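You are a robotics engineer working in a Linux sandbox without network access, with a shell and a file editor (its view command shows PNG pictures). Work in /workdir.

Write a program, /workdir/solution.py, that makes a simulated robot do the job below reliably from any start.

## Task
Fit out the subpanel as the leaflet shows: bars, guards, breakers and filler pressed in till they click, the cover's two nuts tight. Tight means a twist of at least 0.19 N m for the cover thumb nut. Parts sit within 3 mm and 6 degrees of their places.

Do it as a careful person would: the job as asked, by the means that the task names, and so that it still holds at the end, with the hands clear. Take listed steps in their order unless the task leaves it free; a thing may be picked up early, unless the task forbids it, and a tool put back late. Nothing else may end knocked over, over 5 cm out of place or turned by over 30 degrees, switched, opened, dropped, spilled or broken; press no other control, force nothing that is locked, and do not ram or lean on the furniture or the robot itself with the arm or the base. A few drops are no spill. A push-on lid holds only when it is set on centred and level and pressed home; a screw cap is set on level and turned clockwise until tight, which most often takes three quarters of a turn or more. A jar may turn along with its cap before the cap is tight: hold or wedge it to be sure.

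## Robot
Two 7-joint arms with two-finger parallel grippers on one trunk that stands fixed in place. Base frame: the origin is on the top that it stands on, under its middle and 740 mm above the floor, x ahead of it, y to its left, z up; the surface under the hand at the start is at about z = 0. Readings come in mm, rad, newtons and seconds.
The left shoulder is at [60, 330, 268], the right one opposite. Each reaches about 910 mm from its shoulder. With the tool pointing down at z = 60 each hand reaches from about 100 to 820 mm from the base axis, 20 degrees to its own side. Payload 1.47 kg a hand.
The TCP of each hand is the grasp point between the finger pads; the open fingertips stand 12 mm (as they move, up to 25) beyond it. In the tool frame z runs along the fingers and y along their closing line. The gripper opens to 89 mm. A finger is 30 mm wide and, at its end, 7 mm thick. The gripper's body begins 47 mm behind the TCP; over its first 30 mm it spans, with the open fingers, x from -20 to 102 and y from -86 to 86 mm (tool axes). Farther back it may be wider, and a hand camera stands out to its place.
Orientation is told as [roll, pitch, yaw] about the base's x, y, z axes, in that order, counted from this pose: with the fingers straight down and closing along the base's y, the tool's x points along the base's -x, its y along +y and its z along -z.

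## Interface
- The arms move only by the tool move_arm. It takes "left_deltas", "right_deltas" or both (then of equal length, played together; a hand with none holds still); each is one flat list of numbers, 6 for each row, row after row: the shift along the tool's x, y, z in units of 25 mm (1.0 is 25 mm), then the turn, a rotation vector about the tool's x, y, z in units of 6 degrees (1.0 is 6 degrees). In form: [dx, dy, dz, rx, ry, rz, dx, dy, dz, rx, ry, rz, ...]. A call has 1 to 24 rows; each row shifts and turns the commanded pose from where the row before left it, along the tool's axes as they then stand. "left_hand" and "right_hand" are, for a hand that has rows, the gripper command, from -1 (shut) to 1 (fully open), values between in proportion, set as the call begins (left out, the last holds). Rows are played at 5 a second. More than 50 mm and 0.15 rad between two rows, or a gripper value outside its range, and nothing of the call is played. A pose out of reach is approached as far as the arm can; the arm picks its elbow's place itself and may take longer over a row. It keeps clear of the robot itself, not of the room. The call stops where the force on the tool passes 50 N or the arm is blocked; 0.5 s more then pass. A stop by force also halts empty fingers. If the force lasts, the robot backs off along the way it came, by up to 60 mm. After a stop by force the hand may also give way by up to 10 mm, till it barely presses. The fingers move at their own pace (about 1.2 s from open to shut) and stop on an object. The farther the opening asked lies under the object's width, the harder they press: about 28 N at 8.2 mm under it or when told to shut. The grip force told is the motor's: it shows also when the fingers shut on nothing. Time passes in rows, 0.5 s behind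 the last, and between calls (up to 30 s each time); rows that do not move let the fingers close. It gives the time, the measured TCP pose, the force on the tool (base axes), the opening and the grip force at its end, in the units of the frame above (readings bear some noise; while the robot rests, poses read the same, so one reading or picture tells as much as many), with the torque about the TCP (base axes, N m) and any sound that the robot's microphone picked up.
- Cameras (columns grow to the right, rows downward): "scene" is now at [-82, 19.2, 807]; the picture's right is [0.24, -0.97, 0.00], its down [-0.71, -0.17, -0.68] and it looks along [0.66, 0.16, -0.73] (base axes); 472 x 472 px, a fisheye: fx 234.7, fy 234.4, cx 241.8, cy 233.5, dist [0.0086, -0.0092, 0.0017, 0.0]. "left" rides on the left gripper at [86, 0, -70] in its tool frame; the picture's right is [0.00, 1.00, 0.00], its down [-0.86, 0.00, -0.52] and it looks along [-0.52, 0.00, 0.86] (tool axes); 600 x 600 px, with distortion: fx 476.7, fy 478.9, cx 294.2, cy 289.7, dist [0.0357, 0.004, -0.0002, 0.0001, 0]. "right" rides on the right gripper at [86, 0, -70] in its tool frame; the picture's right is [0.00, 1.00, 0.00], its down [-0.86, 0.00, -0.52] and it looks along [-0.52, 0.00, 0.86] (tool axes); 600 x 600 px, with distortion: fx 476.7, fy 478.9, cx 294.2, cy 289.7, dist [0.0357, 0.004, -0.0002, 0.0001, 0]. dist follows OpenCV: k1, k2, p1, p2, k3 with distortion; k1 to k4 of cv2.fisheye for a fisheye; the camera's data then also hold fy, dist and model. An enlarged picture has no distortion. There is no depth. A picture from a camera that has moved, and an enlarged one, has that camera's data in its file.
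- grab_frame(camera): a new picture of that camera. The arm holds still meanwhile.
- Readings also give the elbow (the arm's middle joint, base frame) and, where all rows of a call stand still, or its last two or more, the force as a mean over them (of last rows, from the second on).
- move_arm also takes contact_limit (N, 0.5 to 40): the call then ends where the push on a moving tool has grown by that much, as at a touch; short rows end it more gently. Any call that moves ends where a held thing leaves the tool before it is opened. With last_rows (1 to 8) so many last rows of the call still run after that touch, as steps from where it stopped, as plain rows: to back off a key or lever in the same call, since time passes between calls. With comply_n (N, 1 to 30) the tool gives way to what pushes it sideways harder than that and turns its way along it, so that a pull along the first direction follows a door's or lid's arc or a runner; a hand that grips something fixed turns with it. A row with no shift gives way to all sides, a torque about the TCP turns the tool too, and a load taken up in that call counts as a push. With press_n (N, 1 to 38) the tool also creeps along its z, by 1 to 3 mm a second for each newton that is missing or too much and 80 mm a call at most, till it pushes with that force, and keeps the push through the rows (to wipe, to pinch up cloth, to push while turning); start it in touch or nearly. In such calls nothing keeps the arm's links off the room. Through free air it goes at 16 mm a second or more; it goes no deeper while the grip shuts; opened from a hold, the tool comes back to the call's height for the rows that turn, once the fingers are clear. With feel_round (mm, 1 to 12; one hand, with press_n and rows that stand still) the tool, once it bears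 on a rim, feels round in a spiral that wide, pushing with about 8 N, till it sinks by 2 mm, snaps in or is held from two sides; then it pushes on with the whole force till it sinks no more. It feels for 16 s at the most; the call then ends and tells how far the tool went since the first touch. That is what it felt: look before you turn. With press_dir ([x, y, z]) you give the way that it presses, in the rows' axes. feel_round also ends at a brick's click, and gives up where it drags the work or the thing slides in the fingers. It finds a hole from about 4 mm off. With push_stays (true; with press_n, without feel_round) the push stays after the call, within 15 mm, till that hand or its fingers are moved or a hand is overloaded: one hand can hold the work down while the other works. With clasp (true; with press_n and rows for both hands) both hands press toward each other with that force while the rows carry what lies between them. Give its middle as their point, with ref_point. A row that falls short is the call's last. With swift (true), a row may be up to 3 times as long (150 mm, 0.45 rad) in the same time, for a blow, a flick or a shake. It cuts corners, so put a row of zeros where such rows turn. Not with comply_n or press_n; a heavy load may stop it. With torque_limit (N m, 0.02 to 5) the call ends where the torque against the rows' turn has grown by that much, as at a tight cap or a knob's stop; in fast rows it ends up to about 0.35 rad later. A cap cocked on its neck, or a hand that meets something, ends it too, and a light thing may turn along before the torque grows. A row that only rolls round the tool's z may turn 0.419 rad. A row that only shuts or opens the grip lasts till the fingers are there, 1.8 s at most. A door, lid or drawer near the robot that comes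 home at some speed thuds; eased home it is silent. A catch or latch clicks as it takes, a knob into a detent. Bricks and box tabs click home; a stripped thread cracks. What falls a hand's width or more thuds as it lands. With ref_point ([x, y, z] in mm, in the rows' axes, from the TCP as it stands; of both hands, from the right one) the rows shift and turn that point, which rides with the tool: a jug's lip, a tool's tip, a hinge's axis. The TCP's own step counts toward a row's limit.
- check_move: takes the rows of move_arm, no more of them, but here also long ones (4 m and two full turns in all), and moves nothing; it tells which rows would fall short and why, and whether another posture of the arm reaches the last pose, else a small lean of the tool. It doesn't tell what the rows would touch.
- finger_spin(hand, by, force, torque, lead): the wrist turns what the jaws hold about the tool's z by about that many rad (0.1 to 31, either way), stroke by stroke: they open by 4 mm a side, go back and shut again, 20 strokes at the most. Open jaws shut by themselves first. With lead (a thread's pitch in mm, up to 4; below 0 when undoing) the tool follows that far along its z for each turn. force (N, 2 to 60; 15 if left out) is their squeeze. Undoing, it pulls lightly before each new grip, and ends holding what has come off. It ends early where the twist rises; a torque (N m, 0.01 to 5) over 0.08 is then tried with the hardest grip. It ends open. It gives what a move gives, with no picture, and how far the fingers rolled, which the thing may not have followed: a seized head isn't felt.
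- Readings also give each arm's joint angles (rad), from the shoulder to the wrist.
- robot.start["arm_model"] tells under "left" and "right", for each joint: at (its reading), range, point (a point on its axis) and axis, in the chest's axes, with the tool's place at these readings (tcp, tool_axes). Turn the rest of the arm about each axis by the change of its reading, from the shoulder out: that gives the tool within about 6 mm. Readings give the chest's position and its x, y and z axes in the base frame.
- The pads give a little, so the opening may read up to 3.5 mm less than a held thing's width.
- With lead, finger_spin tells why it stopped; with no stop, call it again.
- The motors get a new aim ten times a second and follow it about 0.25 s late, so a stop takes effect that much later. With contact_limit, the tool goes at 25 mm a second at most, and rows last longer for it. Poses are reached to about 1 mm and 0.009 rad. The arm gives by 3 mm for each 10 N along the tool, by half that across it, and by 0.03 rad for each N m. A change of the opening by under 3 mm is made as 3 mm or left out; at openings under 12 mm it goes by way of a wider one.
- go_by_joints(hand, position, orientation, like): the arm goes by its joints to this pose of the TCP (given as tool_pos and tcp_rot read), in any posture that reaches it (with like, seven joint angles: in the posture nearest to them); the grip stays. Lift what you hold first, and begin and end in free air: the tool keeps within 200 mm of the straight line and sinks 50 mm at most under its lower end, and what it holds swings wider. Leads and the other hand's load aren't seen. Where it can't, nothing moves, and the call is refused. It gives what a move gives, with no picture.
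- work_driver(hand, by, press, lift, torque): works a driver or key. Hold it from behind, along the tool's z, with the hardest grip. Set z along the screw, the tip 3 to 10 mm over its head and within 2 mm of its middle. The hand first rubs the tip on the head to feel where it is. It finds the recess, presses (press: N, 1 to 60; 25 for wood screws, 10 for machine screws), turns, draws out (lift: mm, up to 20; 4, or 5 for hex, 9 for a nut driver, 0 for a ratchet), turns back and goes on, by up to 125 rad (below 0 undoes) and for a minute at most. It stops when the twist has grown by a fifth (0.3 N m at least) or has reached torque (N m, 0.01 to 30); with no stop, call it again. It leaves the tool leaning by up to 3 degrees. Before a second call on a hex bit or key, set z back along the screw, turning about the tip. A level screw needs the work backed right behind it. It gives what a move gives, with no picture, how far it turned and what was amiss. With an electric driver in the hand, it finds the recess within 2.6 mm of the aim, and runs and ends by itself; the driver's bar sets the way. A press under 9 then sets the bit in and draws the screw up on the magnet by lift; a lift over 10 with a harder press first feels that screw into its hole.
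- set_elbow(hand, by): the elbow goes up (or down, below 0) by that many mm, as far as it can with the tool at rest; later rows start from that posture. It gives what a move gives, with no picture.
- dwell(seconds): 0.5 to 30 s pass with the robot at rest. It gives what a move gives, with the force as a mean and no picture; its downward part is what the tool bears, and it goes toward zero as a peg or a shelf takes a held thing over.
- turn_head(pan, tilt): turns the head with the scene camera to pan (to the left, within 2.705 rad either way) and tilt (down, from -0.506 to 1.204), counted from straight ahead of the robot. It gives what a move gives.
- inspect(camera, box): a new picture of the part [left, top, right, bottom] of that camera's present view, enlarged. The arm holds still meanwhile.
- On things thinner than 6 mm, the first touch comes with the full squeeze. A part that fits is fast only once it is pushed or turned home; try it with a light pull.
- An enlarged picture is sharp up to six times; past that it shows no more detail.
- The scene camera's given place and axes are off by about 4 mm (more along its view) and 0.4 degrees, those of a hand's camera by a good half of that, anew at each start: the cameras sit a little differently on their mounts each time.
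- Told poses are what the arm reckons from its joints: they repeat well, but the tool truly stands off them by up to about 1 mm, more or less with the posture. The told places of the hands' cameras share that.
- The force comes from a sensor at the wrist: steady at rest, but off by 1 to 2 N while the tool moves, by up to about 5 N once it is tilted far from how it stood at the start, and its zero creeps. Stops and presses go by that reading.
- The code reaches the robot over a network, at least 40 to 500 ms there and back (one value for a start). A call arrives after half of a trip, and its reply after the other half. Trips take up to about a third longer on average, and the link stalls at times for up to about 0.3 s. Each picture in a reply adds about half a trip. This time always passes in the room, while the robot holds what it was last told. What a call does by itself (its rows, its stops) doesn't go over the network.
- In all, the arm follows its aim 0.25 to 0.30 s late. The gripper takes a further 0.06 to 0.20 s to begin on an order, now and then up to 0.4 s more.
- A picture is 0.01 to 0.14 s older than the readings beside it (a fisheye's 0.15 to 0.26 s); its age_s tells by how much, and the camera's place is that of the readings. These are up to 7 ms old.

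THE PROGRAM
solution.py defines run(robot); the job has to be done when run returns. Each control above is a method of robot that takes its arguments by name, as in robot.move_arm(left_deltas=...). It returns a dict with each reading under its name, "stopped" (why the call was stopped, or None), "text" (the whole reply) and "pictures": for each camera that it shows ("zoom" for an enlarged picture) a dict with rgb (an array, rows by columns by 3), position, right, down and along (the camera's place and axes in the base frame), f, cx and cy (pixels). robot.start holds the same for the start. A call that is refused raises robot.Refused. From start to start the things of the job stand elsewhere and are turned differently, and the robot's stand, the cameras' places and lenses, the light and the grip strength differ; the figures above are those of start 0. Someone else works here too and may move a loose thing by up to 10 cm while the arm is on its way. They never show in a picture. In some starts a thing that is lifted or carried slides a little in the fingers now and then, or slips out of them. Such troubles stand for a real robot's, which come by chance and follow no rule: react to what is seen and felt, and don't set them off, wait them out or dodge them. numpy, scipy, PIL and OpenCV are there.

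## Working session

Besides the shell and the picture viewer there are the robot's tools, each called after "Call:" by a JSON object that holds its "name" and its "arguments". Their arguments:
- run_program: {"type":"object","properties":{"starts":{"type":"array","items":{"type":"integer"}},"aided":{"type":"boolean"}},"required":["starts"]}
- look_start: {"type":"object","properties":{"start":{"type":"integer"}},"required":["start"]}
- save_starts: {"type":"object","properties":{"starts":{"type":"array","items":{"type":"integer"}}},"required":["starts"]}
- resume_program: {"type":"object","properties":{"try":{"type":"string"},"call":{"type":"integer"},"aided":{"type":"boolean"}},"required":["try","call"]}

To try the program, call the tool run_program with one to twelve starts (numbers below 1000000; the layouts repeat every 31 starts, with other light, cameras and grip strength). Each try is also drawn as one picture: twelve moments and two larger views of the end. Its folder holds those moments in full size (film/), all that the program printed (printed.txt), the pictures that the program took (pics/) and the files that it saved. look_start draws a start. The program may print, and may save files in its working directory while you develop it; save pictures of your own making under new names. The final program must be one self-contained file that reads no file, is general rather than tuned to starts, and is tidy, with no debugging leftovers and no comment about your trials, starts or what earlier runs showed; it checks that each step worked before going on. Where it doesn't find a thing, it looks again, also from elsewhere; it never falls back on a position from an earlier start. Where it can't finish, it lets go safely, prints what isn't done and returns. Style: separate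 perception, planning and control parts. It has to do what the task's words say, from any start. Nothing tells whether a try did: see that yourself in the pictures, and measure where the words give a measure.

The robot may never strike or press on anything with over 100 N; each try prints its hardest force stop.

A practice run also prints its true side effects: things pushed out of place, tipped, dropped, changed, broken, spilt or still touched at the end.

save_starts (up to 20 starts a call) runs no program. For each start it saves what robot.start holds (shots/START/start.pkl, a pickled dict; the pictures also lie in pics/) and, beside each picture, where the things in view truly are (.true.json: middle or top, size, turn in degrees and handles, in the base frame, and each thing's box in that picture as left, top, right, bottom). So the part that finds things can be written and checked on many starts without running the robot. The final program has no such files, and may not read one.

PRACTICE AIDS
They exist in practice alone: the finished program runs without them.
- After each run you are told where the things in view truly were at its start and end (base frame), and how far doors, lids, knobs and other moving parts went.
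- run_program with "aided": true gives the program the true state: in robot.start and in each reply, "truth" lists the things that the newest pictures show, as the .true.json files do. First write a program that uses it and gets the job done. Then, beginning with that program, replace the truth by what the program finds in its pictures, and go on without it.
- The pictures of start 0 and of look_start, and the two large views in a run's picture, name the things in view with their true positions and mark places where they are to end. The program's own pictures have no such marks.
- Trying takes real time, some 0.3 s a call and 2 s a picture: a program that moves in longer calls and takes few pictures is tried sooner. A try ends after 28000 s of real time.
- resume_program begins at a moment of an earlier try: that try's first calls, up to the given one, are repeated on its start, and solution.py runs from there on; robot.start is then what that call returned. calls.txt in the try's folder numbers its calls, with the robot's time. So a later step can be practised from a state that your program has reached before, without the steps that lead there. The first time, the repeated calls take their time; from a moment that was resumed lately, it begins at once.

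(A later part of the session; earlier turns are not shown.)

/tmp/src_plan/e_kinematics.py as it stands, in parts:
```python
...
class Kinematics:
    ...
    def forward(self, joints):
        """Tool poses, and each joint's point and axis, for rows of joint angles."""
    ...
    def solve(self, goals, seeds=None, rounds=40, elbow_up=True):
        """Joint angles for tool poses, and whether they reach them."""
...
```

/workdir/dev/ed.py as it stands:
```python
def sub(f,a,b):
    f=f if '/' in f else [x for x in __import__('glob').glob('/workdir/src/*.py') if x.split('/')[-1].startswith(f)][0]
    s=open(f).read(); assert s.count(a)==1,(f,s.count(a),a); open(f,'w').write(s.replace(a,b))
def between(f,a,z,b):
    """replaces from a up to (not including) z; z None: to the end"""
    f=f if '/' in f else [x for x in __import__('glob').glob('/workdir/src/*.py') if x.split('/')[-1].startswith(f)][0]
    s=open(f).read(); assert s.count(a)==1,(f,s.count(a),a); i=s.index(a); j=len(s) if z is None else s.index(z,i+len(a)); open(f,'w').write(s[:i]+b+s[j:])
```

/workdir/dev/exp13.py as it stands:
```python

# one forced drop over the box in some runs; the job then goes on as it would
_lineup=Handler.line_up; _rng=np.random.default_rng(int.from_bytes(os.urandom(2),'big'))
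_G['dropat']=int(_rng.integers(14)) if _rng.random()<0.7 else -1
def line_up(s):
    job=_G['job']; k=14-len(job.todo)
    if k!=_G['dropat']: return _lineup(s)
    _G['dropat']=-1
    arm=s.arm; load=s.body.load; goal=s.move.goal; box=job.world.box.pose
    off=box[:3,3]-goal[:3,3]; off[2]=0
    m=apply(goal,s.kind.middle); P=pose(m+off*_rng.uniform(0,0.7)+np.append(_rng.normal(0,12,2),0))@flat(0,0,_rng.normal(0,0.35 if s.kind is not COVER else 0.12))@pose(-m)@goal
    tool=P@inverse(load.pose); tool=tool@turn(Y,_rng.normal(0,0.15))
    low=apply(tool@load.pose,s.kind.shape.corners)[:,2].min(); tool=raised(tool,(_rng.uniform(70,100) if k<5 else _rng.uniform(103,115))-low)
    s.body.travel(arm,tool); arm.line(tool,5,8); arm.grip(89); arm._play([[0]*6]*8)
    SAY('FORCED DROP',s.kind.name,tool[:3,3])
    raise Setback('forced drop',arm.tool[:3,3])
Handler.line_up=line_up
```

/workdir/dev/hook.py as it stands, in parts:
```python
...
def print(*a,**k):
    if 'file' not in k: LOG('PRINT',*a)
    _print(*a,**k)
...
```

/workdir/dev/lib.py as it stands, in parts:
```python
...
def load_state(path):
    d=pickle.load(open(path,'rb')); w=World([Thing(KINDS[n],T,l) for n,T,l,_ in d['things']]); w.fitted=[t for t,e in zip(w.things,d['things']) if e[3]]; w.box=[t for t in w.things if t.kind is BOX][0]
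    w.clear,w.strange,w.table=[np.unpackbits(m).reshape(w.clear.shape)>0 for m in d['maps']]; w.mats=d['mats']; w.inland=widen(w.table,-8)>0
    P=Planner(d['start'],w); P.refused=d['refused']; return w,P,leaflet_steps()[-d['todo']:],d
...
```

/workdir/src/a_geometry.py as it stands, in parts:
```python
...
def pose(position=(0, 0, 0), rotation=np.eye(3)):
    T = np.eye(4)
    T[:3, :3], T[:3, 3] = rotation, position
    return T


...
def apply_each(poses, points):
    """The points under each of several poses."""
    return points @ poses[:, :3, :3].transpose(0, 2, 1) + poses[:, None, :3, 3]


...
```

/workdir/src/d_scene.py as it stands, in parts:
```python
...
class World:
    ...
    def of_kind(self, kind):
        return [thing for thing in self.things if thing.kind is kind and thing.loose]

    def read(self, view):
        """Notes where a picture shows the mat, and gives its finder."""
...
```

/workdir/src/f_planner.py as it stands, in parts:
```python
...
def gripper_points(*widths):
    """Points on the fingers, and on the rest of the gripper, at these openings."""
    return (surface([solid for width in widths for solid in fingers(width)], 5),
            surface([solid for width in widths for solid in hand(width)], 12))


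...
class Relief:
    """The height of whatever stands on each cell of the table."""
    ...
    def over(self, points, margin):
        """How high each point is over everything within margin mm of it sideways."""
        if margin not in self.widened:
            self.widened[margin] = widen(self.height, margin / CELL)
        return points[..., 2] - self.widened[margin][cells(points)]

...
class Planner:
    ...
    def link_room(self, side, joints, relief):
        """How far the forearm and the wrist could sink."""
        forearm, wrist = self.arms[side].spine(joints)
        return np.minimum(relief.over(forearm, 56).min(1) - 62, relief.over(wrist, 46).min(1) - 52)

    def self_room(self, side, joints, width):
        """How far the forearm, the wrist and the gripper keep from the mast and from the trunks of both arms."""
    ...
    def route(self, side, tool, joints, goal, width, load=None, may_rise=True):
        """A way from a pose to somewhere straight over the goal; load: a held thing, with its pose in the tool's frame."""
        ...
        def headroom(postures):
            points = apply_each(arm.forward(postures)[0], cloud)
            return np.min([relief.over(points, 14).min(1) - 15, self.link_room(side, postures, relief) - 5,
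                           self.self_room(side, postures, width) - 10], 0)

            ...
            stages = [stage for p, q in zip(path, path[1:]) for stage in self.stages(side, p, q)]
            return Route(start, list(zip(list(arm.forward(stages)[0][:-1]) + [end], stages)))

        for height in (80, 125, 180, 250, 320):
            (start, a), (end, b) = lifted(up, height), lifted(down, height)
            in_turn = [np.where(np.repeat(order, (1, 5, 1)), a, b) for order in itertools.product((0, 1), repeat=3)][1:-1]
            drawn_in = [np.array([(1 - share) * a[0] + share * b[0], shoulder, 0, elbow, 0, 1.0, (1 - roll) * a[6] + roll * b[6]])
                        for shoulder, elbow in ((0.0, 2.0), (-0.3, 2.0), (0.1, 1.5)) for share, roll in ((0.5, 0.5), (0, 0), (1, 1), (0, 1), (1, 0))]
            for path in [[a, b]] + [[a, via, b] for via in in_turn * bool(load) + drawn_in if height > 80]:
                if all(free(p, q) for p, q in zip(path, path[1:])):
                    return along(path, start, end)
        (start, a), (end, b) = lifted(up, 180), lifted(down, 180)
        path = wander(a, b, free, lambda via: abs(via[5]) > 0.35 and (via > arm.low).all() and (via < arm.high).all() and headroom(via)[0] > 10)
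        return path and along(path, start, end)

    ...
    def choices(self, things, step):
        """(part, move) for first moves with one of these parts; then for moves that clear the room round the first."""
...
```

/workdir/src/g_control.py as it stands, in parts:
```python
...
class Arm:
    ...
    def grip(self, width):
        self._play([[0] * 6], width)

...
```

```bash
cd /workdir; cat dev/mock.py; cat src/e_kinematics.py
```

```text
"""mock.py layout [seed] [slip=p] [slide=p] [move=p] [skip=n] [fresh]: the job's logic against a crude stand-in for the robot"""
import sys,os; sys.path.insert(0,'/workdir/dev')
exec(open('/workdir/dev/lib.py').read())
args=dict(a.split('=') if '=' in a else (a,1) for a in sys.argv[2:]); L=sys.argv[1]
rng=np.random.default_rng(int(args.get('seed',0)))
TW,TP,_,D=load_state(f'/workdir/states/L{L}.pkl' if L.isdigit() else L)
START=pickle.load(open(f'/workdir/shots/{L if L.isdigit() else 3}/start.pkl','rb'))
out=f'/tmp/mock{os.path.basename(L)}_{args.get("seed",0)}'; os.system(f'rm -rf {out}; mkdir -p {out}'); os.chdir(out)
exec(open('/workdir/dev/hook.py').read())
if 'pics' not in args: draw_match=keep=lambda *a,**k:None
if 'extra' in args: exec(open(args['extra']).read())
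UN=np.linalg.inv(TINTS)
def rgb_of(p): return np.exp((MAT+(np.array(PAINTS[p][0]) if p else 0))@UN)-8
@functools.cache
def polys(shape):
    out=[]
    for n,s in enumerate(shape.solids):
        for f in Shape._faces(s):
            out.append((n,f,s[np.abs(s@f[:3]+f[3])<1e-3]))
    return out
LIGHT=unit(np.array([0.35,0.55,0.75]))
def render(cam,f,c,items):
    N=900; k=1.5; f=f*k; c=(np.array(c)+.5)*k-.5
    u,v=np.meshgrid((np.arange(N,dtype='f4')-c[0])/f,(np.arange(N,dtype='f4')-c[1])/f); R=cam[:3,:3].astype('f4')
    dz=np.minimum(R[2,0]*u+R[2,1]*v+R[2,2],-1e-3); zb=-cam[2,3]/dz
    x=cam[0,3]+zb*(R[0,0]*u+R[0,1]*v+R[0,2]); y=cam[1,3]+zb*(R[1,0]*u+R[1,1]*v+R[1,2])
    lo,hi=CELLS[TW.table].min(0)+10,CELLS[TW.table].max(0)-10
    im=np.where(((x>lo[0])&(x<hi[0])&(y>lo[1])&(y<hi[1]))[...,None],rgb_of(None),np.array([120,100,90])).astype('f4'); zb=zb+0.3
    for shape,paints,T in items:
        M=inverse(cam)@T
        for n,fa,pts in polys(shape):
            nn=M[:3,:3]@fa[:3]; p=apply(M,pts); d=nn@p[0]
            if d>=0 or p[:,2].min()<15: continue
            px=p[:,:2]/p[:,2:]*f+c; a=np.clip(np.floor(px.min(0)).astype(int),0,N); b=np.clip(np.ceil(px.max(0)).astype(int)+1,0,N)
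            if (b<=a).any(): continue
            m=np.zeros((b[1]-a[1],b[0]-a[0]),'u1'); fill(m,px-a); sl=(slice(a[1],b[1]),slice(a[0],b[0]))
            z=d/np.minimum(nn[0]*u[sl]+nn[1]*v[sl]+nn[2],-1e-4); m=(m>0)&(z<zb[sl]); zb[sl][m]=z[m]
            sh=0.78+0.3*(T[:3,:3]@fa[:3])@LIGHT+0.006*(pts[:,2].mean()%23-11)
            if shape in (GROUND_BAR.shape,NEUTRAL_BAR.shape) and n: sh*=0.6
            im[sl][m]=rgb_of(paints[n])*sh
    im=cv2.resize(im,(600,600),interpolation=cv2.INTER_AREA)
    return np.clip(im+rng.normal(0,1,im.shape),0,255).astype('u1')
class Mock:
    class Refused(Exception): pass
    def __init__(s):
        s.start=dict(START); s.start.update(D['start']); s.things=[Thing(t.kind,t.pose.copy(),t.loose) for t in TW.things]; s.box=TW.box.pose; s.steps=leaflet_steps(); s.clock=0
        s.a={}
        for side in ('left','right'):
            K=TP.arms[side]; T=tool_pose(START[side+'_tool_pos'],START[side+'_tcp_rot']); q=K.solve(T,np.array(START[side+'_joint angles']),20,False)[0][0]
            s.a[side]=dict(aim=T,tool=T,q=q,w=89.,F=0.,held=None,rel=None,K=K)
        s.turned=0; s.heard=None; s.hits=set(); s.events=Counter()
    def reply(s,stopped=None,**more):
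        r=dict(stopped=stopped,text='',clock=s.clock,heard=s.heard,**more); s.heard=None; s.clock+=0.9
        for side,a in s.a.items(): r.update({side+'_tool_pos':a['tool'][:3,3].round(1).tolist(),side+'_tcp_rot':tool_angles(a['tool']),side+'_joint angles':a['q'].tolist(),side+'_width':round(a['w'],1),side+'_ft_force':[0,0,round(a['F'],1)],side+'_torque':[0,0,0]})
        return r
    def seat_of(s,th,T):
        for st in s.steps:
            if st.kind is th.kind:
                S=s.box@st.seat
                for tw in th.kind.twins:
                    if norm((S@tw-T)[:2,3])<3 and norm(rotvec(inverse(S@tw)@T))<(0.14 if th.kind is NUT else 0.06): return S@tw
    def under(s,pts,but):
        """how deep these points are in something"""
        deep=max(0,-pts[:,2].min()); what='table'
        for t in s.things:
            if t is but or norm(t.middle[:2]-pts[:,:2]).min()>t.kind.radius: continue
            q=apply(inverse(t.pose),pts); q=q[((q>t.kind.shape.low)&(q<t.kind.shape.high)).all(1)]; q=q[t.kind.shape.holds(q,-0.4)] if len(q) else q
            if len(q):
                up=t.pose[2,:3]; d=next((d for d in np.arange(0.25,30,0.5) if not t.kind.shape.holds(q+d*up,-0.4).any()),30)
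                if d>deep: deep,what=d,t
        return deep,what
    def contact(s,a,T):
        th=a['held']
        if th and not th.loose: return max(0,th.pose[2,3]-(T@a['rel'])[2,3]),None
        if th and (S:=s.seat_of(th,P:=T@a['rel'])) is not None and (d:=S[2,3]+(0 if th.kind is COVER or not th.loose else 6 if th.kind is NUT else 1.5)-P[2,3])>0: return d,(th,S)
        deep,what=s.under(apply(T,np.vstack(gripper_points(round(a['w']+0.5)))),th)
        for t in s.things if a['w']<3 else ():
            if t.kind in PARTS and norm((t.middle-T[:3,3])[:2])<8 and (S:=s.seat_of(t,t.pose)) is not None: return max(0,t.pose[2,3]+t.kind.shape.high[2]+fingertip(0)-T[2,3]),(t,S)
        if deep>0.5: return deep,'gripper on '+(what if isinstance(what,str) else what.kind.name)
        if th:
            P=T@a['rel']; S=s.seat_of(th,P)
            if S is not None: return 0,None
            deep,what=s.under(apply(P,skin(th.kind)),th)
            return deep,None if what=='table' else 'load on '+what.kind.name
        return 0,None
    def drop(s,a,tumble):
        th=a['held']; a['held']=None; k=th.kind; S=s.seat_of(th,th.pose)
        if not th.loose: return
        if S is not None and th.pose[2,3]-S[2,3]<26: th.pose=raised(S,0 if k is COVER else 6 if k is NUT else 1.5); s.turned=0; return
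        low=apply(th.pose,k.shape.corners)[:,2].min(); m=th.middle
        if low>6 and not tumble: SAY('MOCK let go high',k.name,low)
        if tumble and low>15 and k is not COVER: T=flat(*(m[:2]+rng.normal(0,20,2)),rng.uniform(0,7))@k.rests[rng.integers(min(3,len(k.rests)))]
        else:
            R=max(((r@inverse(tw)) for r in k.rests for tw in k.twins),key=lambda r:r[2,:3]@th.pose[2,:3]); M=th.pose@inverse(R); T=flat(*m[:2],heading(M[:,0]))@R
        for _ in range(200):
            if s.under(apply(raised(T,0.1),skin(k)),th)[0]<0.3 and s.under(apply(raised(T,3),skin(k)),th)[0]<0.3 and (np.abs(apply(inverse(s.box),apply(T,k.shape.corners))[:,:2])>(165,125)).any(1).all(): break
            if not tumble: SAY('MOCK set down on something',k.name); break
            T=shift(*rng.normal(0,12,2))@T
        th.pose=T
    def hand(s,a,w):
        if a['held']:
            if w>a['w']+1: s.drop(a,False); a['w']=w
            return
        for t in s.things if w<a['w'] else ():
            if t.kind in PARTS+[COVER]:
                p=apply(inverse(a['tool'])@t.pose,fine(t.kind)); p=p[(np.abs(p[:,0])<PAD)&(p[:,2]<fingertip(min(89,np.ptp(p[:,1]),a['w']))-0.6)&(p[:,2]>-20)&(np.abs(p[:,1])<a['w']/2)]
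                if len(p)>3 and np.ptp(p[:,1])>w:
                    p=apply(inverse(a['tool'])@t.pose,fine(t.kind))
                    for width in np.arange(a['w'],w,-0.5):
                        q=p[(np.abs(p[:,0])<PAD)&(p[:,2]<fingertip(width))&(p[:,2]>-20)&(np.abs(p[:,1])<a['w']/2)]
                        if len(q) and np.ptp(q[:,1])>=width:
                            a['held']=t; a['w']=width-0.3; a['rel']=shift(y=-(q[:,1].max()+q[:,1].min())/2)@inverse(a['tool'])@t.pose; t.pose=a['tool']@a['rel']
                            a['slip']=rng.uniform(30,500) if rng.random()<float(args.get('slip',0)) else 1e9; a['slide']=rng.uniform(30,300) if rng.random()<float(args.get('slide',0)) else 1e9
                            return
        a['w']=w
    def go(s,a,T,limit):
        """one small step; gives why it stopped"""
        way=norm(T[:3,3]-a['aim'][:3,3]); a['aim']=T; out=np.append(unit(T[:2,3]-a['K'].base),0)*0
        deep,what=s.contact(a,T); a['F']=deep/GIVE; a['tool']=pose((out+Z)*deep)@T
        if isinstance(what,tuple) and what[0].kind not in (COVER,NUT) and a['F']>24 and what[0].loose:
            what[0].loose=False; what[0].pose=what[1]; s.heard='snap'; a['tool']=raised(a['tool'],-1.5)
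        if isinstance(what,str) and (what,_G['n']) not in s.hits: s.hits.add((what,_G['n'])); SAY('MOCK HIT',what,'%.1f'%deep,T[:3,3],'guarded' if limit else 'UNGUARDED')
        if a['held'] and a['held'].loose:
            a['held'].pose=a['tool']@a['rel']; a['slip']-=way; a['slide']-=way
            if a['slide']<0 and not deep: a['slide']=1e9; a['rel']=about_pads(nudge(rng.normal(0,1,6)*(2,0,1.5,0,0.06,0)))@a['rel']; LOG('MOCK slide')
            if a['slip']<0 and (np.abs(apply(inverse(s.box),a['held'].middle)[:2])>(150,110)).any(): k=a['held']; s.drop(a,True); a['w']=max(0,a['w']-12); SAY('MOCK slip',k.kind.name,k.middle); return 'the held thing has left the tool'
        if limit and a['F']-a['F0']>limit: return 'the force on the tool changed by as much as was asked'
        if a['F']>50: SAY('MOCK FORCE STOP'); a['aim']=a['tool']; a['F']=0; return 'the force on the tool passed 50 N'
    def poses(s,a,rows):
        T=a['aim']; out=[]
        for r in np.reshape(rows,(-1,6)): T=T@nudge(r*([25]*3+[6*DEG]*3)); out.append(T)
        return out
    def move_arm(s,contact_limit=None,**k):
        side='left' if 'left_deltas' in k else 'right'; a=s.a[side]; a['F0']=a['F']; rows=np.reshape(k[side+'_deltas'],(-1,6)); stop=None
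        assert len(rows)<=24 and norm(rows[:,:3]).max()<=2 and norm(rows[:,3:]).max()*6*DEG<=0.15
        if side+'_hand' in k: s.hand(a,(k[side+'_hand']+1)*44.5); s.clock+=0.8
        for T in s.poses(a,rows):
            q,ok=a['K'].solve(T,a['q'],10,False)
            if not ok[0]: SAY('MOCK out of reach'); a['aim']=a['tool']; break
            a['q']=q[0]; A=a['aim']; d=np.append((inverse(A)@T)[:3,3],rotvec(inverse(A)@T)); s.clock+=max(0.2,norm(d[:3])/25*bool(contact_limit))
            n=max(1,math.ceil(norm(d[:3])/(12 if not s.contact(a,T)[0] else 0.7)))
            for j in range(1,n+1):
                stop=s.go(a,A@nudge(d*j/n),contact_limit)
                if stop: a['aim']=a['tool']; r=s.reply(stop); a['F']=0; return r
        return s.reply()
    def check_move(s,**k):
        side='left' if 'left_deltas' in k else 'right'; a=s.a[side]; q=a['q']; good=True
        for T in s.poses(a,k[side+'_deltas']): q,ok=a['K'].solve(T,q,20,False); good&=ok[0]
        return dict(text='every row is in reach' if good else 'another posture')
    def go_by_joints(s,hand,position,orientation,like):
        a=s.a[hand]; T=tool_pose(position,orientation); q,ok=a['K'].solve(T,np.array(like),20,False); a['F0']=0
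        if not ok[0]: raise s.Refused('no posture')
        if not a['held'] and rng.random()<float(args.get('move',0)):
            t=min([t for t in s.things if t.loose and t.on_mat],key=lambda t:norm(t.middle[:2]-T[:2,3]),default=None)
            if t and norm(t.middle[:2]-T[:2,3])<50 and T[2,3]<230:
                for _ in range(50):
                    P=pose(t.middle)@flat(*rng.uniform(-70,70,2),rng.normal(0,0.3))@pose(-t.middle)@t.pose; pts=apply(P,skin(t.kind))
                    if Relief(World([o for o in s.things if o is not t])).over(pts*(1,1,0),20).min()>=0 and TW.table[cells(pts)].all(): t.pose=P; SAY('MOCK moved',t.kind.name,t.middle); break
        s.clock+=1.2+np.abs(q[0]-a['q']).max()*1.1
        for p in np.linspace(a['q'],q[0],3+int(np.abs(q[0]-a['q']).max()/0.06)):
            a['q']=p; stop=s.go(a,a['K'].forward(p)[0][0],None)
            if stop: a['aim']=a['tool']; return s.reply(stop)
        s.go(a,T,None); return s.reply()
    def finger_spin(s,hand,by,**k):
        a=s.a[hand]; t=min((t for t in s.things if t.kind is NUT),key=lambda t:norm(t.middle-a['tool'][:3,3])); S=s.seat_of(t,t.pose); s.clock+=60; a['w']=34
        if S is None or norm((t.middle-a['tool'][:3,3])[:2])>3: return s.reply(**{'fingers rolled':20})
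        d=min(2.9,t.pose[2,3]-S[2,3]); t.pose=raised(t.pose,-d); a['aim']=a['tool']=raised(a['aim'],-d); t.loose=d>2.8
        return s.reply(None if t.loose else 'the twist at the wrist rose to the torque asked for',**{'fingers rolled':d*6.3})
    def inspect(s,camera,box):
        cam=s.a[camera]['tool']@CAMERA; k=600/(box[2]-box[0]); f=477*k; c=(np.array([294.2,289.7])-box[:2]+.5)*k-.5
        items=[(t.kind.shape,t.kind.paints,t.pose) for t in s.things]+[(finger_shape(round(a['w'])),['dark']*9,a['tool']) for a in [s.a[camera]]]
        return s.reply(pictures=dict(zoom=dict(rgb=render(cam,f,c,items),f=f,cx=c[0],cy=c[1],right=cam[:3,0],down=cam[:3,1],along=cam[:3,2],position=cam[:3,3])))
@functools.cache
def fine(kind): return surface(kind.shape.solids,2.5)
SKEW=0
R=Mock()
if 'fresh' not in args:
    for a in D['arms']: D['arms'][a]=(np.eye(4),a=='left',np.eye(4))
    n=int(args.get('skip',0)); D['mats']={k:MAT for k in D['mats']}
    for st in leaflet_steps()[:n]:
        i=next(i for i,e in enumerate(D['things']) if e[0]==st.kind.name and e[2]); D['things'][i]=(st.kind.name,R.box@st.seat,False,True); R.things[i]=Thing(st.kind,R.box@st.seat,False); D['todo']-=1
    RESUME=base64.b64encode(zlib.compress(pickle.dumps(D)))
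run(R)
print('MOCK END',L,'loose:',[t.kind.name for t in R.things if t.loose and t.kind is not COVER],'cpu %.0f'%time.process_time())

# =============================================================================
# Planning, part 1: the arms' kinematics
# =============================================================================

FINGERS_DOWN = np.diag([-1.0, 1.0, -1.0])  # the tool's axes at zero roll, pitch and yaw


def tool_pose(position, angles):
    return pose(position, Rotation.from_euler("xyz", angles).as_matrix() @ FINGERS_DOWN)


def tool_angles(T):
    R = T[:3, :3] @ FINGERS_DOWN
    yaw = math.atan2(R[1, 0], R[0, 0])
    rest = flat(0, 0, -yaw)[:3, :3] @ R
    return [math.atan2(-rest[1, 2], rest[1, 1]), math.atan2(-rest[2, 0], rest[0, 0]), yaw]


class Kinematics:
    def __init__(self, start, side):
        model, chest = start["arm_model"][side], np.array(start["chest position"])
        self.zero = np.array(model["at"])
        self.low, self.high = np.array(model["range"]).T + [[0.06], [-0.06]]
        self.points, self.axes = np.array(model["point"]) + chest, unit(np.array(model["axis"]))
        self.tool = pose(np.array(model["tcp"]) + chest, Rotation.from_matrix(np.transpose(model["tool_axes"])).as_matrix())
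        self.base, self.sense = self.points[0, :2], np.sign(self.axes[0, 2])
        self.cross = np.array([np.cross(np.eye(3), axis) for axis in self.axes])

    def forward(self, joints):
        """Tool poses, and each joint's point and axis, for rows of joint angles."""
        angles = np.atleast_2d(joints) - self.zero
        rotation, offset = np.tile(np.eye(3), (len(angles), 1, 1)), np.zeros((len(angles), 3))
        points, axes = [], []
        for angle, point, axis, cross in zip(angles.T[..., None, None], self.points, self.axes, self.cross):
            points.append(rotation @ point + offset)
            axes.append(rotation @ axis)
            rotation = rotation @ (np.eye(3) + np.sin(angle) * cross + (1 - np.cos(angle)) * (cross @ cross))
            offset = points[-1] - rotation @ point
        tools = np.tile(np.eye(4), (len(angles), 1, 1))
        tools[:, :3, :3], tools[:, :3, 3] = rotation @ self.tool[:3, :3], rotation @ self.tool[:3, 3] + offset
        return tools, np.stack(points, 1), np.stack(axes, 1)

    def spine(self, joints):
        """Points along the middle of the forearm, and of the wrist."""
        tools, points, axes = self.forward(joints)
        back = axes[:, 4] * np.sign(((points[:, 3] - points[:, 4]) * axes[:, 4]).sum(1))[:, None]
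        bulge = np.array([(0, 45), (60, 50), (120, 30)]) @ np.stack([back, axes[:, 5]], 1)  # the forearm bends round the wrist
        return (points[:, 4, None] + np.hstack([np.arange(0, 301, 50)[:, None] * back[:, None], bulge]),
                tools[:, None, :3, 3] - np.arange(165, 260, 45)[:, None] * tools[:, None, :3, 2])

    def upright_posture(self, goals):
        """A first guess with the elbow up and the arm in one plane."""
        wrist = goals[:, :2, 3] - 250 * goals[:, :2, 2] - self.base
        swing = np.arctan2(wrist[:, 1], wrist[:, 0])
        yaw = np.arctan2(goals[:, 1, 0] + goals[:, 0, 1], goals[:, 0, 0] - goals[:, 1, 1])
        joints = np.tile([0, 0.2, 0, 1.9, 0, 1.05, 0], (len(goals), 1))
        joints[:, 0], joints[:, 6] = self.sense * swing, -self.sense * wrap(yaw - swing)
        return joints

    def solve(self, goals, seeds=None, rounds=40, elbow_up=True):
        """Joint angles for tool poses, and whether they reach them."""
        goals = np.reshape(goals, (-1, 4, 4))
        joints = self.upright_posture(goals) if seeds is None else np.broadcast_to(seeds, (len(goals), 7))
        for left in range(rounds, -1, -1):
            tools, points, axes = self.forward(joints)
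            twist = Rotation.from_matrix(goals[:, :3, :3] @ tools[:, :3, :3].transpose(0, 2, 1)).as_rotvec()
            error = np.hstack([(goals[:, :3, 3] - tools[:, :3, 3]) / 300, twist])
            if not left:
                return joints, norm(error) < 0.002
            slopes = np.concatenate([np.cross(axes, tools[:, None, :3, 3] - points) / 300, axes], 2)
            solver = slopes @ np.linalg.inv(slopes.transpose(0, 2, 1) @ slopes + 1e-3 * np.eye(6))
            drift = joints * [0, 0, -0.4, 0, 0, 0, 0] * (elbow_up and left > 8)
            step = drift + np.einsum("nij,nj->ni", solver, error - np.einsum("nij,ni->nj", slopes, drift))
            step *= np.minimum(1, 0.35 / np.maximum(np.abs(step).max(1, keepdims=True), 1e-9))
            joints = np.clip(joints + step, self.low, self.high)
```

```bash
cd /workdir; sed -n 50,110p /tmp/mock22_2/log.txt | cut -c1-220; grep -n "^MAST\|^COLUMN" -A3 src/b_models.py
```

```text
[111 116s 27]    move_arm l {'contact_limit': 4} p [ 264.2 -174.4   70.2] F [0.  0.  4.8] M [0 0 0] w 12.7  the force on the tool changed by as much as was asked
[111 116s 27]  TOUCH True [-0.04  0.02  4.68] False
[112 117s 27]    move_arm l {} p [ 264.2 -174.4   70.2] F [0.  0.  7.2] M [0 0 0] w 12.7  
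[114 120s 27]    move_arm l {'left_hand': -0.57} p [ 264.2 -174.4   70.2] F [0. 0. 0.] M [0 0 0] w 19.0  
[116 124s 27]    move_arm l {'left_hand': -1.0} p [ 264.2 -174.4   92.2] F [0. 0. 0.] M [0 0 0] w 0.0  
[118 127s 27]    move_arm l {'contact_limit': 4} p [ 264.2 -174.4   80.2] F [0.  0.  4.7] M [0 0 0] w 0.0  the force on the tool changed by as much as was asked
[118 127s 27]  TOUCH True [-0.04 -0.01  4.48] False
[119 128s 27]    move_arm l {} p [ 264.2 -174.4   80.2] F [0.  0.  7.3] M [0 0 0] w 0.0  
[120 130s 27]    move_arm l {} p [ 264.2 -174.4   80.2] F [ 0.  0. 22.] M [0 0 0] w 0.0  
[121 131s 27]    move_arm l {} p [ 264.2 -174.4   78.7] F [ 0.   0.  28.3] M [0 0 0] w 0.0 {'heard': 'snap'} 
[123 134s 27] STEP neutral bar
[125 134s 30] MOVE neutral bar left from [ 68.94 153.15   6.5 ] r1 rest 2 lean -7>83 w 16/30 to [573.98 342.02  50.  ]
[127 138s 31]    move_arm l {'left_hand': -0.33} p [ 264.2 -174.4  283.7] F [0. 0. 0.] M [0 0 0] w 30.0  
[130 145s 31] MOCK HIT gripper on mast 30.0 [  -7.32 -175.39  458.4 ] UNGUARDED
[130 145s 31] MOCK FORCE STOP
[130 149s 31]    go_by_joints l {} p [  -7.3 -175.4  488.4] F [0 0 0] M [0 0 0] w 30.0  the force on the tool passed 50 N
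[130 149s 31]   MISS [ -73.54 -330.15  208.31] F [0 0 0] 
[130 149s 31] PRINT neutral bar: the force on the tool passed 50 N
[131 149s 34] MOCK HIT gripper on mast 30.0 [  -7.32 -175.39  458.4 ] UNGUARDED
[131 149s 34] MOCK FORCE STOP
[131 152s 34]    go_by_joints l {} p [  -7.3 -175.4  488.4] F [0 0 0] M [0 0 0] w 30.0  the force on the tool passed 50 N
[131 152s 34]   MISS [-527.64 -127.02 -106.82] F [0 0 0] 
[132 152s 35] MOCK HIT gripper on mast 30.0 [  -7.32 -175.39  458.4 ] UNGUARDED
[132 152s 35] MOCK FORCE STOP
[132 156s 35]    go_by_joints l {} p [  -7.3 -175.4  488.4] F [0 0 0] M [0 0 0] w 30.0  the force on the tool passed 50 N
[132 156s 35]   MISS [-527.64 -127.02 -106.82] F [0 0 0] 
[133 156s 35] MOCK HIT gripper on mast 30.0 [  -7.32 -175.39  458.4 ] UNGUARDED
[133 156s 35] MOCK FORCE STOP
[133 160s 35]    go_by_joints l {} p [  -7.3 -175.4  488.4] F [0 0 0] M [0 0 0] w 30.0  the force on the tool passed 50 N
[133 160s 35]   MISS [-527.64 -127.02 -106.82] F [0 0 0] 
[134 160s 36] MOCK HIT gripper on mast 30.0 [  -7.32 -175.39  458.4 ] UNGUARDED
[134 160s 36] MOCK FORCE STOP
[134 163s 36]    go_by_joints l {} p [  -7.3 -175.4  488.4] F [0 0 0] M [0 0 0] w 30.0  the force on the tool passed 50 N
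[134 163s 36]   MISS [-527.64 -127.02 -106.82] F [0 0 0] 
[135 163s 37] MOCK HIT gripper on mast 30.0 [  -7.32 -175.39  458.4 ] UNGUARDED
[135 163s 37] MOCK FORCE STOP
[135 167s 37]    go_by_joints l {} p [  -7.3 -175.4  488.4] F [0 0 0] M [0 0 0] w 30.0  the force on the tool passed 50 N
[135 167s 37]   MISS [-527.64 -127.02 -106.82] F [0 0 0] 
[136 167s 37] MOCK HIT gripper on mast 30.0 [  -7.32 -175.39  458.4 ] UNGUARDED
[136 167s 37] MOCK FORCE STOP
[136 171s 37]    go_by_joints l {} p [  -7.3 -175.4  488.4] F [0 0 0] M [0 0 0] w 30.0  the force on the tool passed 50 N
[136 171s 37]   MISS [-527.64 -127.02 -106.82] F [0 0 0] 
[137 171s 39] MOCK HIT gripper on mast 30.0 [  -7.32 -175.39  458.4 ] UNGUARDED
[137 171s 39] MOCK FORCE STOP
[137 174s 39]    go_by_joints l {} p [  -7.3 -175.4  488.4] F [0 0 0] M [0 0 0] w 30.0  the force on the tool passed 50 N
[137 174s 39]   MISS [-527.64 -127.02 -106.82] F [0 0 0] 
[138 174s 39] MOCK HIT gripper on mast 30.0 [  -7.32 -175.39  458.4 ] UNGUARDED
[138 174s 39] MOCK FORCE STOP
[138 178s 39]    go_by_joints l {} p [  -7.3 -175.4  488.4] F [0 0 0] M [0 0 0] w 30.0  the force on the tool passed 50 N
[138 178s 39]   MISS [-527.64 -127.02 -106.82] F [0 0 0] 
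[139 178s 40] MOCK HIT gripper on mast 30.0 [  -7.32 -175.39  458.4 ] UNGUARDED
[139 178s 40] MOCK FORCE STOP
[139 182s 40]    go_by_joints l {} p [  -7.3 -175.4  488.4] F [0 0 0] M [0 0 0] w 30.0  the force on the tool passed 50 N
[139 182s 40]   MISS [-527.64 -127.02 -106.82] F [0 0 0] 
[140 182s 41] MOCK HIT gripper on mast 30.0 [  -7.32 -175.39  458.4 ] UNGUARDED
[140 182s 41] MOCK FORCE STOP
[140 186s 41]    go_by_joints l {} p [  -7.3 -175.4  488.4] F [0 0 0] M [0 0 0] w 30.0  the force on the tool passed 50 N
[140 186s 41]   MISS [-527.64 -127.02 -106.82] F [0 0 0] 
[141 186s 41] MOCK HIT gripper on mast 30.0 [  -7.32 -175.39  458.4 ] UNGUARDED
[141 186s 41] MOCK FORCE STOP
[141 189s 41]    go_by_joints l {} p [  -7.3 -175.4  488.4] F [0 0 0] M [0 0 0] w 30.0  the force on the tool passed 50 N
162:COLUMN = Kind("arm's foot", [("white", lathe(0, 0, [(64, 0), (64, 12)])), ("white", lathe(0, 0, [(50, 12), (50, 330)])),
163-                             ("white", block((-112, -50), span(22), (15, 70)))], piece=50.0)
164:MAST = Kind("mast", [("grey", lathe(0, 0, [(51, 0), (51, 50)])), ("dark", block((-70, 78), span(27), (50, 130))),
165-                     ("dark", np.vstack([lathe(-5, 0, [(24, 130)]), lathe(-85, 0, [(24, 850)])]))], piece=100.0)
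166-PARTS = [GROUND_BAR, NEUTRAL_BAR, GUARD, MAIN, BLUE, RED, FAULT, NUT, FILLER]
167-
```

```bash
cd /workdir; export OMP_NUM_THREADS=1 OPENBLAS_NUM_THREADS=1; cat > /tmp/t1.py <<'EOF'
exec(open('/workdir/dev/lib.py').read())
w,P,todo,d=load_state('/tmp/mock22_2/s0123.pkl')
step=todo[0]
things=w.of_kind(step.kind)
thing,move=next(P.choices(things,step))
tool=d['arms']['left'][2]; K=P.arms['left']
q=K.solve(tool)[0][0]
print(tool,q)
goal=thing.pose@move.grip.tool
print(goal)
rel=Relief(w)
r=P.route('left',tool,q,goal,move.opening)
print(r.lift[:3,3])
qs=[K.solve(r.lift,q,14,False)[0][0]]+[j for _,j in r.waypoints]
cloud=np.vstack(gripper_points(34))
for a,b in zip(qs,qs[1:]):
    ps=np.linspace(a,b,8); T=K.forward(ps)[0]
    print('seg',a,b)
    print(np.column_stack([T[:,:3,3],T[:,:3,2],rel.over(apply_each(T,cloud),14).min(1)-15,P.link_room('left',ps,rel)-5,P.self_room('left',ps,30)-10]))
EOF
python3 /tmp/t1.py
```

```text
[[  -0.01   -1.     -0.    264.2 ]
 [  -1.      0.01    0.   -174.4 ]
 [   0.      0.     -1.     93.7 ]
 [   0.      0.      0.      1.  ]] [ 1.19  0.41 -0.    1.91 -0.    0.82 -0.39]
[[ -0.92   0.38   0.12  66.24]
 [  0.38   0.92  -0.05 154.75]
 [ -0.13  -0.    -0.99  30.09]
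 [  0.     0.     0.     1.  ]]
[ 264.2 -174.4  283.7]
seg [ 1.19  0.23  0.    1.6  -0.    1.32 -0.39] [1.92 0.   0.   2.   0.   1.   0.79]
[[ 264.2  -174.4   283.7    -0.      0.     -1.    177.5   325.4    78.2 ]
 [ 209.3  -188.76  280.18    0.01   -0.02   -1.    173.75  321.84   28.93]
 [ 153.59 -196.86  276.47    0.01   -0.04   -1.    235.92  352.97  -19.72]
 [  97.8  -198.68  272.59    0.     -0.06   -1.     -4.54  333.51  -66.16]
 [  42.67 -194.32  268.53   -0.     -0.08   -1.     -8.08   91.09  -90.7 ]
 [ -11.1  -183.95  264.3    -0.01   -0.1    -0.99   -9.01 -201.31  -64.77]
 [ -62.82 -167.82  259.89   -0.03   -0.12   -0.99  216.96 -421.31  -70.25]
 [-111.85 -146.26  255.31   -0.05   -0.13   -0.99  211.72 -428.07  -88.1 ]]
seg [1.92 0.   0.   2.   0.   1.   0.79] [ 2.28 -0.35 -0.24  2.22  1.35 -0.2   1.38]
[[-111.85 -146.26  255.31   -0.05   -0.13   -0.99  211.72 -428.07  -88.1 ]
 [-154.21 -162.06  291.59   -0.25   -0.26   -0.93  243.82 -427.22  -80.97]
 [-180.13 -177.76  336.48   -0.41   -0.39   -0.82  286.84 -427.15  -75.55]
 [-187.25 -191.86  383.92   -0.51   -0.53   -0.68  332.02 -427.57  -90.92]
 [-175.51 -202.72  427.34   -0.54   -0.65   -0.53  375.03 -428.15  -86.09]
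 [-147.28 -208.66  460.54   -0.51   -0.77   -0.4   391.36 -428.61  -69.85]
 [-107.02 -207.93  478.77   -0.41   -0.86   -0.3   384.91 -428.63  -58.51]
 [ -60.64 -198.79  479.44   -0.28   -0.92   -0.27  324.41 -427.98  -50.45]]
seg [ 2.28 -0.35 -0.24  2.22  1.35 -0.2   1.38] [ 2.65 -0.71 -0.48  2.44  2.7  -1.41  1.97]
[[ -60.64 -198.79  479.44   -0.28   -0.92   -0.27  324.41 -427.98  -50.45]
 [ -14.55 -179.65  462.71   -0.14   -0.95   -0.3  -204.85 -383.5   -39.18]
 [  25.39 -149.23  431.55   -0.     -0.92   -0.38 -197.11 -322.74  -30.54]
 [  54.87 -106.89  391.36    0.1    -0.85   -0.52 -144.07  124.54  -27.78]
 [  71.9   -52.96  349.14    0.17   -0.72   -0.67  -27.96  184.23  -12.04]
 [  77.11   10.94  312.4     0.18   -0.54   -0.82   58.55  179.11   -8.4 ]
 [  73.61   81.7   287.81    0.16   -0.31   -0.94  194.41  172.98   10.7 ]
 [  66.24  154.75  280.09    0.12   -0.05   -0.99  225.38  165.85   17.54]]
```

```bash
cd /workdir; export OMP_NUM_THREADS=1 OPENBLAS_NUM_THREADS=1; cat > /tmp/e.py <<'EOF'
import sys; sys.path.insert(0,'/workdir/dev')
from ed import *
sub('f_pl','''            for path in [[a, b]] + [[a, via, b] for via in in_turn * bool(load) + drawn_in if height > 80]:
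''','''            vias = np.array(in_turn * bool(load) + drawn_in)
            roomy = (headroom(vias) > min(0, *headroom([a, b])) - 1) & (height > 80)
            for path in [[a, b]] + [[a, via, b] for via in vias[roomy]]:
''')
EOF
python3 /tmp/e.py; python3 /tmp/t1.py
```

```text
[[  -0.01   -1.     -0.    264.2 ]
 [  -1.      0.01    0.   -174.4 ]
 [   0.      0.     -1.     93.7 ]
 [   0.      0.      0.      1.  ]] [ 1.19  0.41 -0.    1.91 -0.    0.82 -0.39]
[[ -0.92   0.38   0.12  66.24]
 [  0.38   0.92  -0.05 154.75]
 [ -0.13  -0.    -0.99  30.09]
 [  0.     0.     0.     1.  ]]
[ 264.2 -174.4  213.7]
seg [ 1.19  0.26  0.    1.76 -0.    1.13 -0.39] [ 0.81  0.04 -0.16  1.66  0.12  1.44 -0.43]
[[ 264.2  -174.4   213.7    -0.      0.     -1.    107.5   255.4    78.2 ]
 [ 296.64 -154.1   233.04   -0.01   -0.01   -1.    139.34  287.13  112.45]
 [ 326.53 -131.3   252.31   -0.02   -0.01   -1.    180.74  329.26  147.84]
 [ 353.7  -106.26  271.48   -0.03   -0.02   -1.    189.49  338.35  181.68]
 [ 378.    -79.28  290.5    -0.04   -0.04   -1.    193.    331.94  197.27]
 [ 399.3   -50.66  309.34   -0.05   -0.05   -1.    201.11  350.59  211.23]
 [ 417.53  -20.69  327.97   -0.06   -0.07   -1.    219.21  368.93  222.87]
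 [ 432.61   10.33  346.35   -0.07   -0.09   -0.99  242.35  386.93  233.59]]
seg [ 0.81  0.04 -0.16  1.66  0.12  1.44 -0.43] [ 1.5  -0.23 -0.31  2.03  1.09  0.44  0.5 ]
[[ 432.61   10.33  346.35   -0.07   -0.09   -0.99  242.35  386.93  233.59]
 [ 404.68  -51.86  361.3    -0.06   -0.28   -0.96  248.15  234.62  227.06]
 [ 373.92 -105.06  382.29   -0.07   -0.44   -0.89  291.27  235.63  216.98]
 [ 342.93 -148.    407.01   -0.09   -0.59   -0.8   323.96  236.14  175.53]
 [ 314.01 -180.33  432.74   -0.11   -0.71   -0.69  354.85  236.15  144.64]
 [ 288.88 -202.49  456.56   -0.11   -0.81   -0.58  351.46  235.65  112.95]
 [ 268.43 -215.49  475.65   -0.1    -0.88   -0.47  361.38  223.82   92.04]
 [ 252.66 -220.65  487.53   -0.08   -0.92   -0.38  368.93  221.5    80.65]]
seg [ 1.5  -0.23 -0.31  2.03  1.09  0.44  0.5 ] [ 2.07 -0.45 -0.42  2.32  1.87 -0.38  1.25]
[[ 252.66 -220.65  487.53   -0.08   -0.92   -0.38  368.93  221.5    80.65]
 [ 242.67 -219.95  490.55   -0.04   -0.95   -0.32  364.46  219.19   68.53]
 [ 234.4  -215.43  486.9    -0.     -0.96   -0.28  370.17  216.52   60.83]
 [ 226.85 -207.47  476.36    0.04   -0.96   -0.27  357.34  213.48   57.14]
 [ 218.97 -196.15  459.18    0.08   -0.95   -0.29  305.01  210.07   56.87]
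 [ 209.76 -181.31  436.03    0.13   -0.94   -0.33  266.58  206.29   48.47]
 [ 198.47 -162.61  408.02    0.16   -0.91   -0.39  299.06  202.15   30.88]
 [ 184.69 -139.56  376.57    0.18   -0.87   -0.47  262.7   181.47   16.92]]
seg [ 2.07 -0.45 -0.42  2.32  1.87 -0.38  1.25] [ 2.63 -0.67 -0.54  2.62  2.65 -1.2   2.01]
[[ 184.69 -139.56  376.57    0.18   -0.87   -0.47  262.7   181.47   16.92]
 [ 168.39 -111.66  343.42    0.19   -0.81   -0.56  241.44  175.95    7.65]
 [ 150.02  -78.54  310.43    0.19   -0.73   -0.66  122.92  170.08    3.9 ]
 [ 130.43  -40.09  279.53    0.18   -0.63   -0.75  131.89  163.88    3.52]
 [ 110.83    3.44  252.58    0.16   -0.51   -0.84   84.63  157.35    1.66]
 [  92.64   51.31  231.21    0.14   -0.37   -0.92   62.47  150.52    3.59]
 [  77.32  102.32  216.74    0.12   -0.22   -0.97  160.88  143.38    9.03]
 [  66.24  154.75  210.09    0.12   -0.05   -0.99  155.38  135.96   17.42]]
```

```bash
cd /workdir; ls runs | awk -F_ '{a[$1]=a[$1]" "substr($2,6)%31} END{for(k in a) print k":"a[k]}' | sort | tail -12; cat dev/lg.sh; df -h /workdir | tail -1; du -sh runs; python3 dev/build.py dev dev/exp13.py; cat dev/build.py; tail -22 solution.py | head -5
```

```text
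023: 0 1 10 11 12 2 4 5 6 7 8 9
024: 1
025: 13 14 15 16 17 18 19 20 21 22 23 24
026: 25 26 27 28 29 3 30
027: 0 1 2 3 4 5
028: 0 1 2 3 4 5
029: 0 2 4 5 6 7 8 9 10 11 12 13
030: 19
031: 4
032: 4
034: 14 15 16 17 18 19 20 25 1 4 9 10
035: 3 21 22 23 24 26 27 28 29 30 0 2
#!/bin/bash
sed 's/stopped in row \([0-9]*\) (left hand): the force on the tool changed.*/TOUCH/; s/move_arm l //; s/  */ /g; s/left_hand/h/; s/contact_limit/cl/; s/array//g; s/ M \[[^]]*\]//; s/hardest press of base, trunk or arm so far/press/; s/(left hand)//; s/; the command.*//' runs/$1/log.txt
/dev/vda        252G  7.7G   74G  10% /
5.8G	runs
"""build.py [final | dev [state.pkl] [extra.py]]"""
import sys,glob,zlib,base64,ast
s=''.join(open(f).read() for f in sorted(glob.glob('/workdir/src/*.py')))
if sys.argv[1]!='final':
    s+=open('/workdir/dev/hook.py').read()
    for a in sys.argv[2:]:
        s+='\nRESUME=%r\n'%base64.b64encode(zlib.compress(open(a,'rb').read())).decode() if a.endswith('.pkl') else open(a).read()
ast.parse(s); open('/workdir/solution.py','w').write(s)
        if job.world.box: pickle.dump(state(job,robot),open('end.pkl','wb'))
        global LIMIT; LIMIT+=200
        try: job.leave()
        except TimeUp: pass
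        np.save('E.npy',np.array(_G.get('E',[]))); LOG('END',{k:(v[0],round(v[1]/v[0],1)) for k,v in _G.get('T',{}).items()},'cpu %.0f'%time.process_time(),'rss',__import__('resource').getrusage(0).ru_maxrss//1024); _print('left',len(job.todo),'failed',_G.get('failed'),'calls',_G['n'],'clock',_G['clock'],'real %.0f'%(time.time()-_G['t0']))
```

```bash
cd /workdir; for d in runs/035_*; do echo $d $(tail -1 $d/printed.txt); done
```

```text
runs/035_start158 left 0 failed [] calls 844 clock 1689.1 real 6023
runs/035_start52 left 0 failed ['near nut'] calls 905 clock 1661.1 real 5258
runs/035_start53 left 9 failed ['left guard'] calls 1345 clock 2188.2 real 8018
runs/035_start54 left 0 failed [] calls 709 clock 1539.5 real 5459
runs/035_start55 ground fault breaker in bay 7: the part slipped out of the fingers
runs/035_start57 left 0 failed [] calls 915 clock 1967.6 real 6452
runs/035_start58 left 0 failed ['ground bar'] calls 1018 clock 2178.2 real 7525
runs/035_start59 left 0 failed [] calls 708 clock 1412.0 real 5012
runs/035_start60 left 0 failed [] calls 816 clock 1620.3 real 5577
runs/035_start61 left 0 failed [] calls 936 clock 1900.7 real 6170
runs/035_start62 left 0 failed [] calls 724 clock 1413.1 real 5146
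runs/035_start64 left 0 failed [] calls 753 clock 1538.5 real 5497
```

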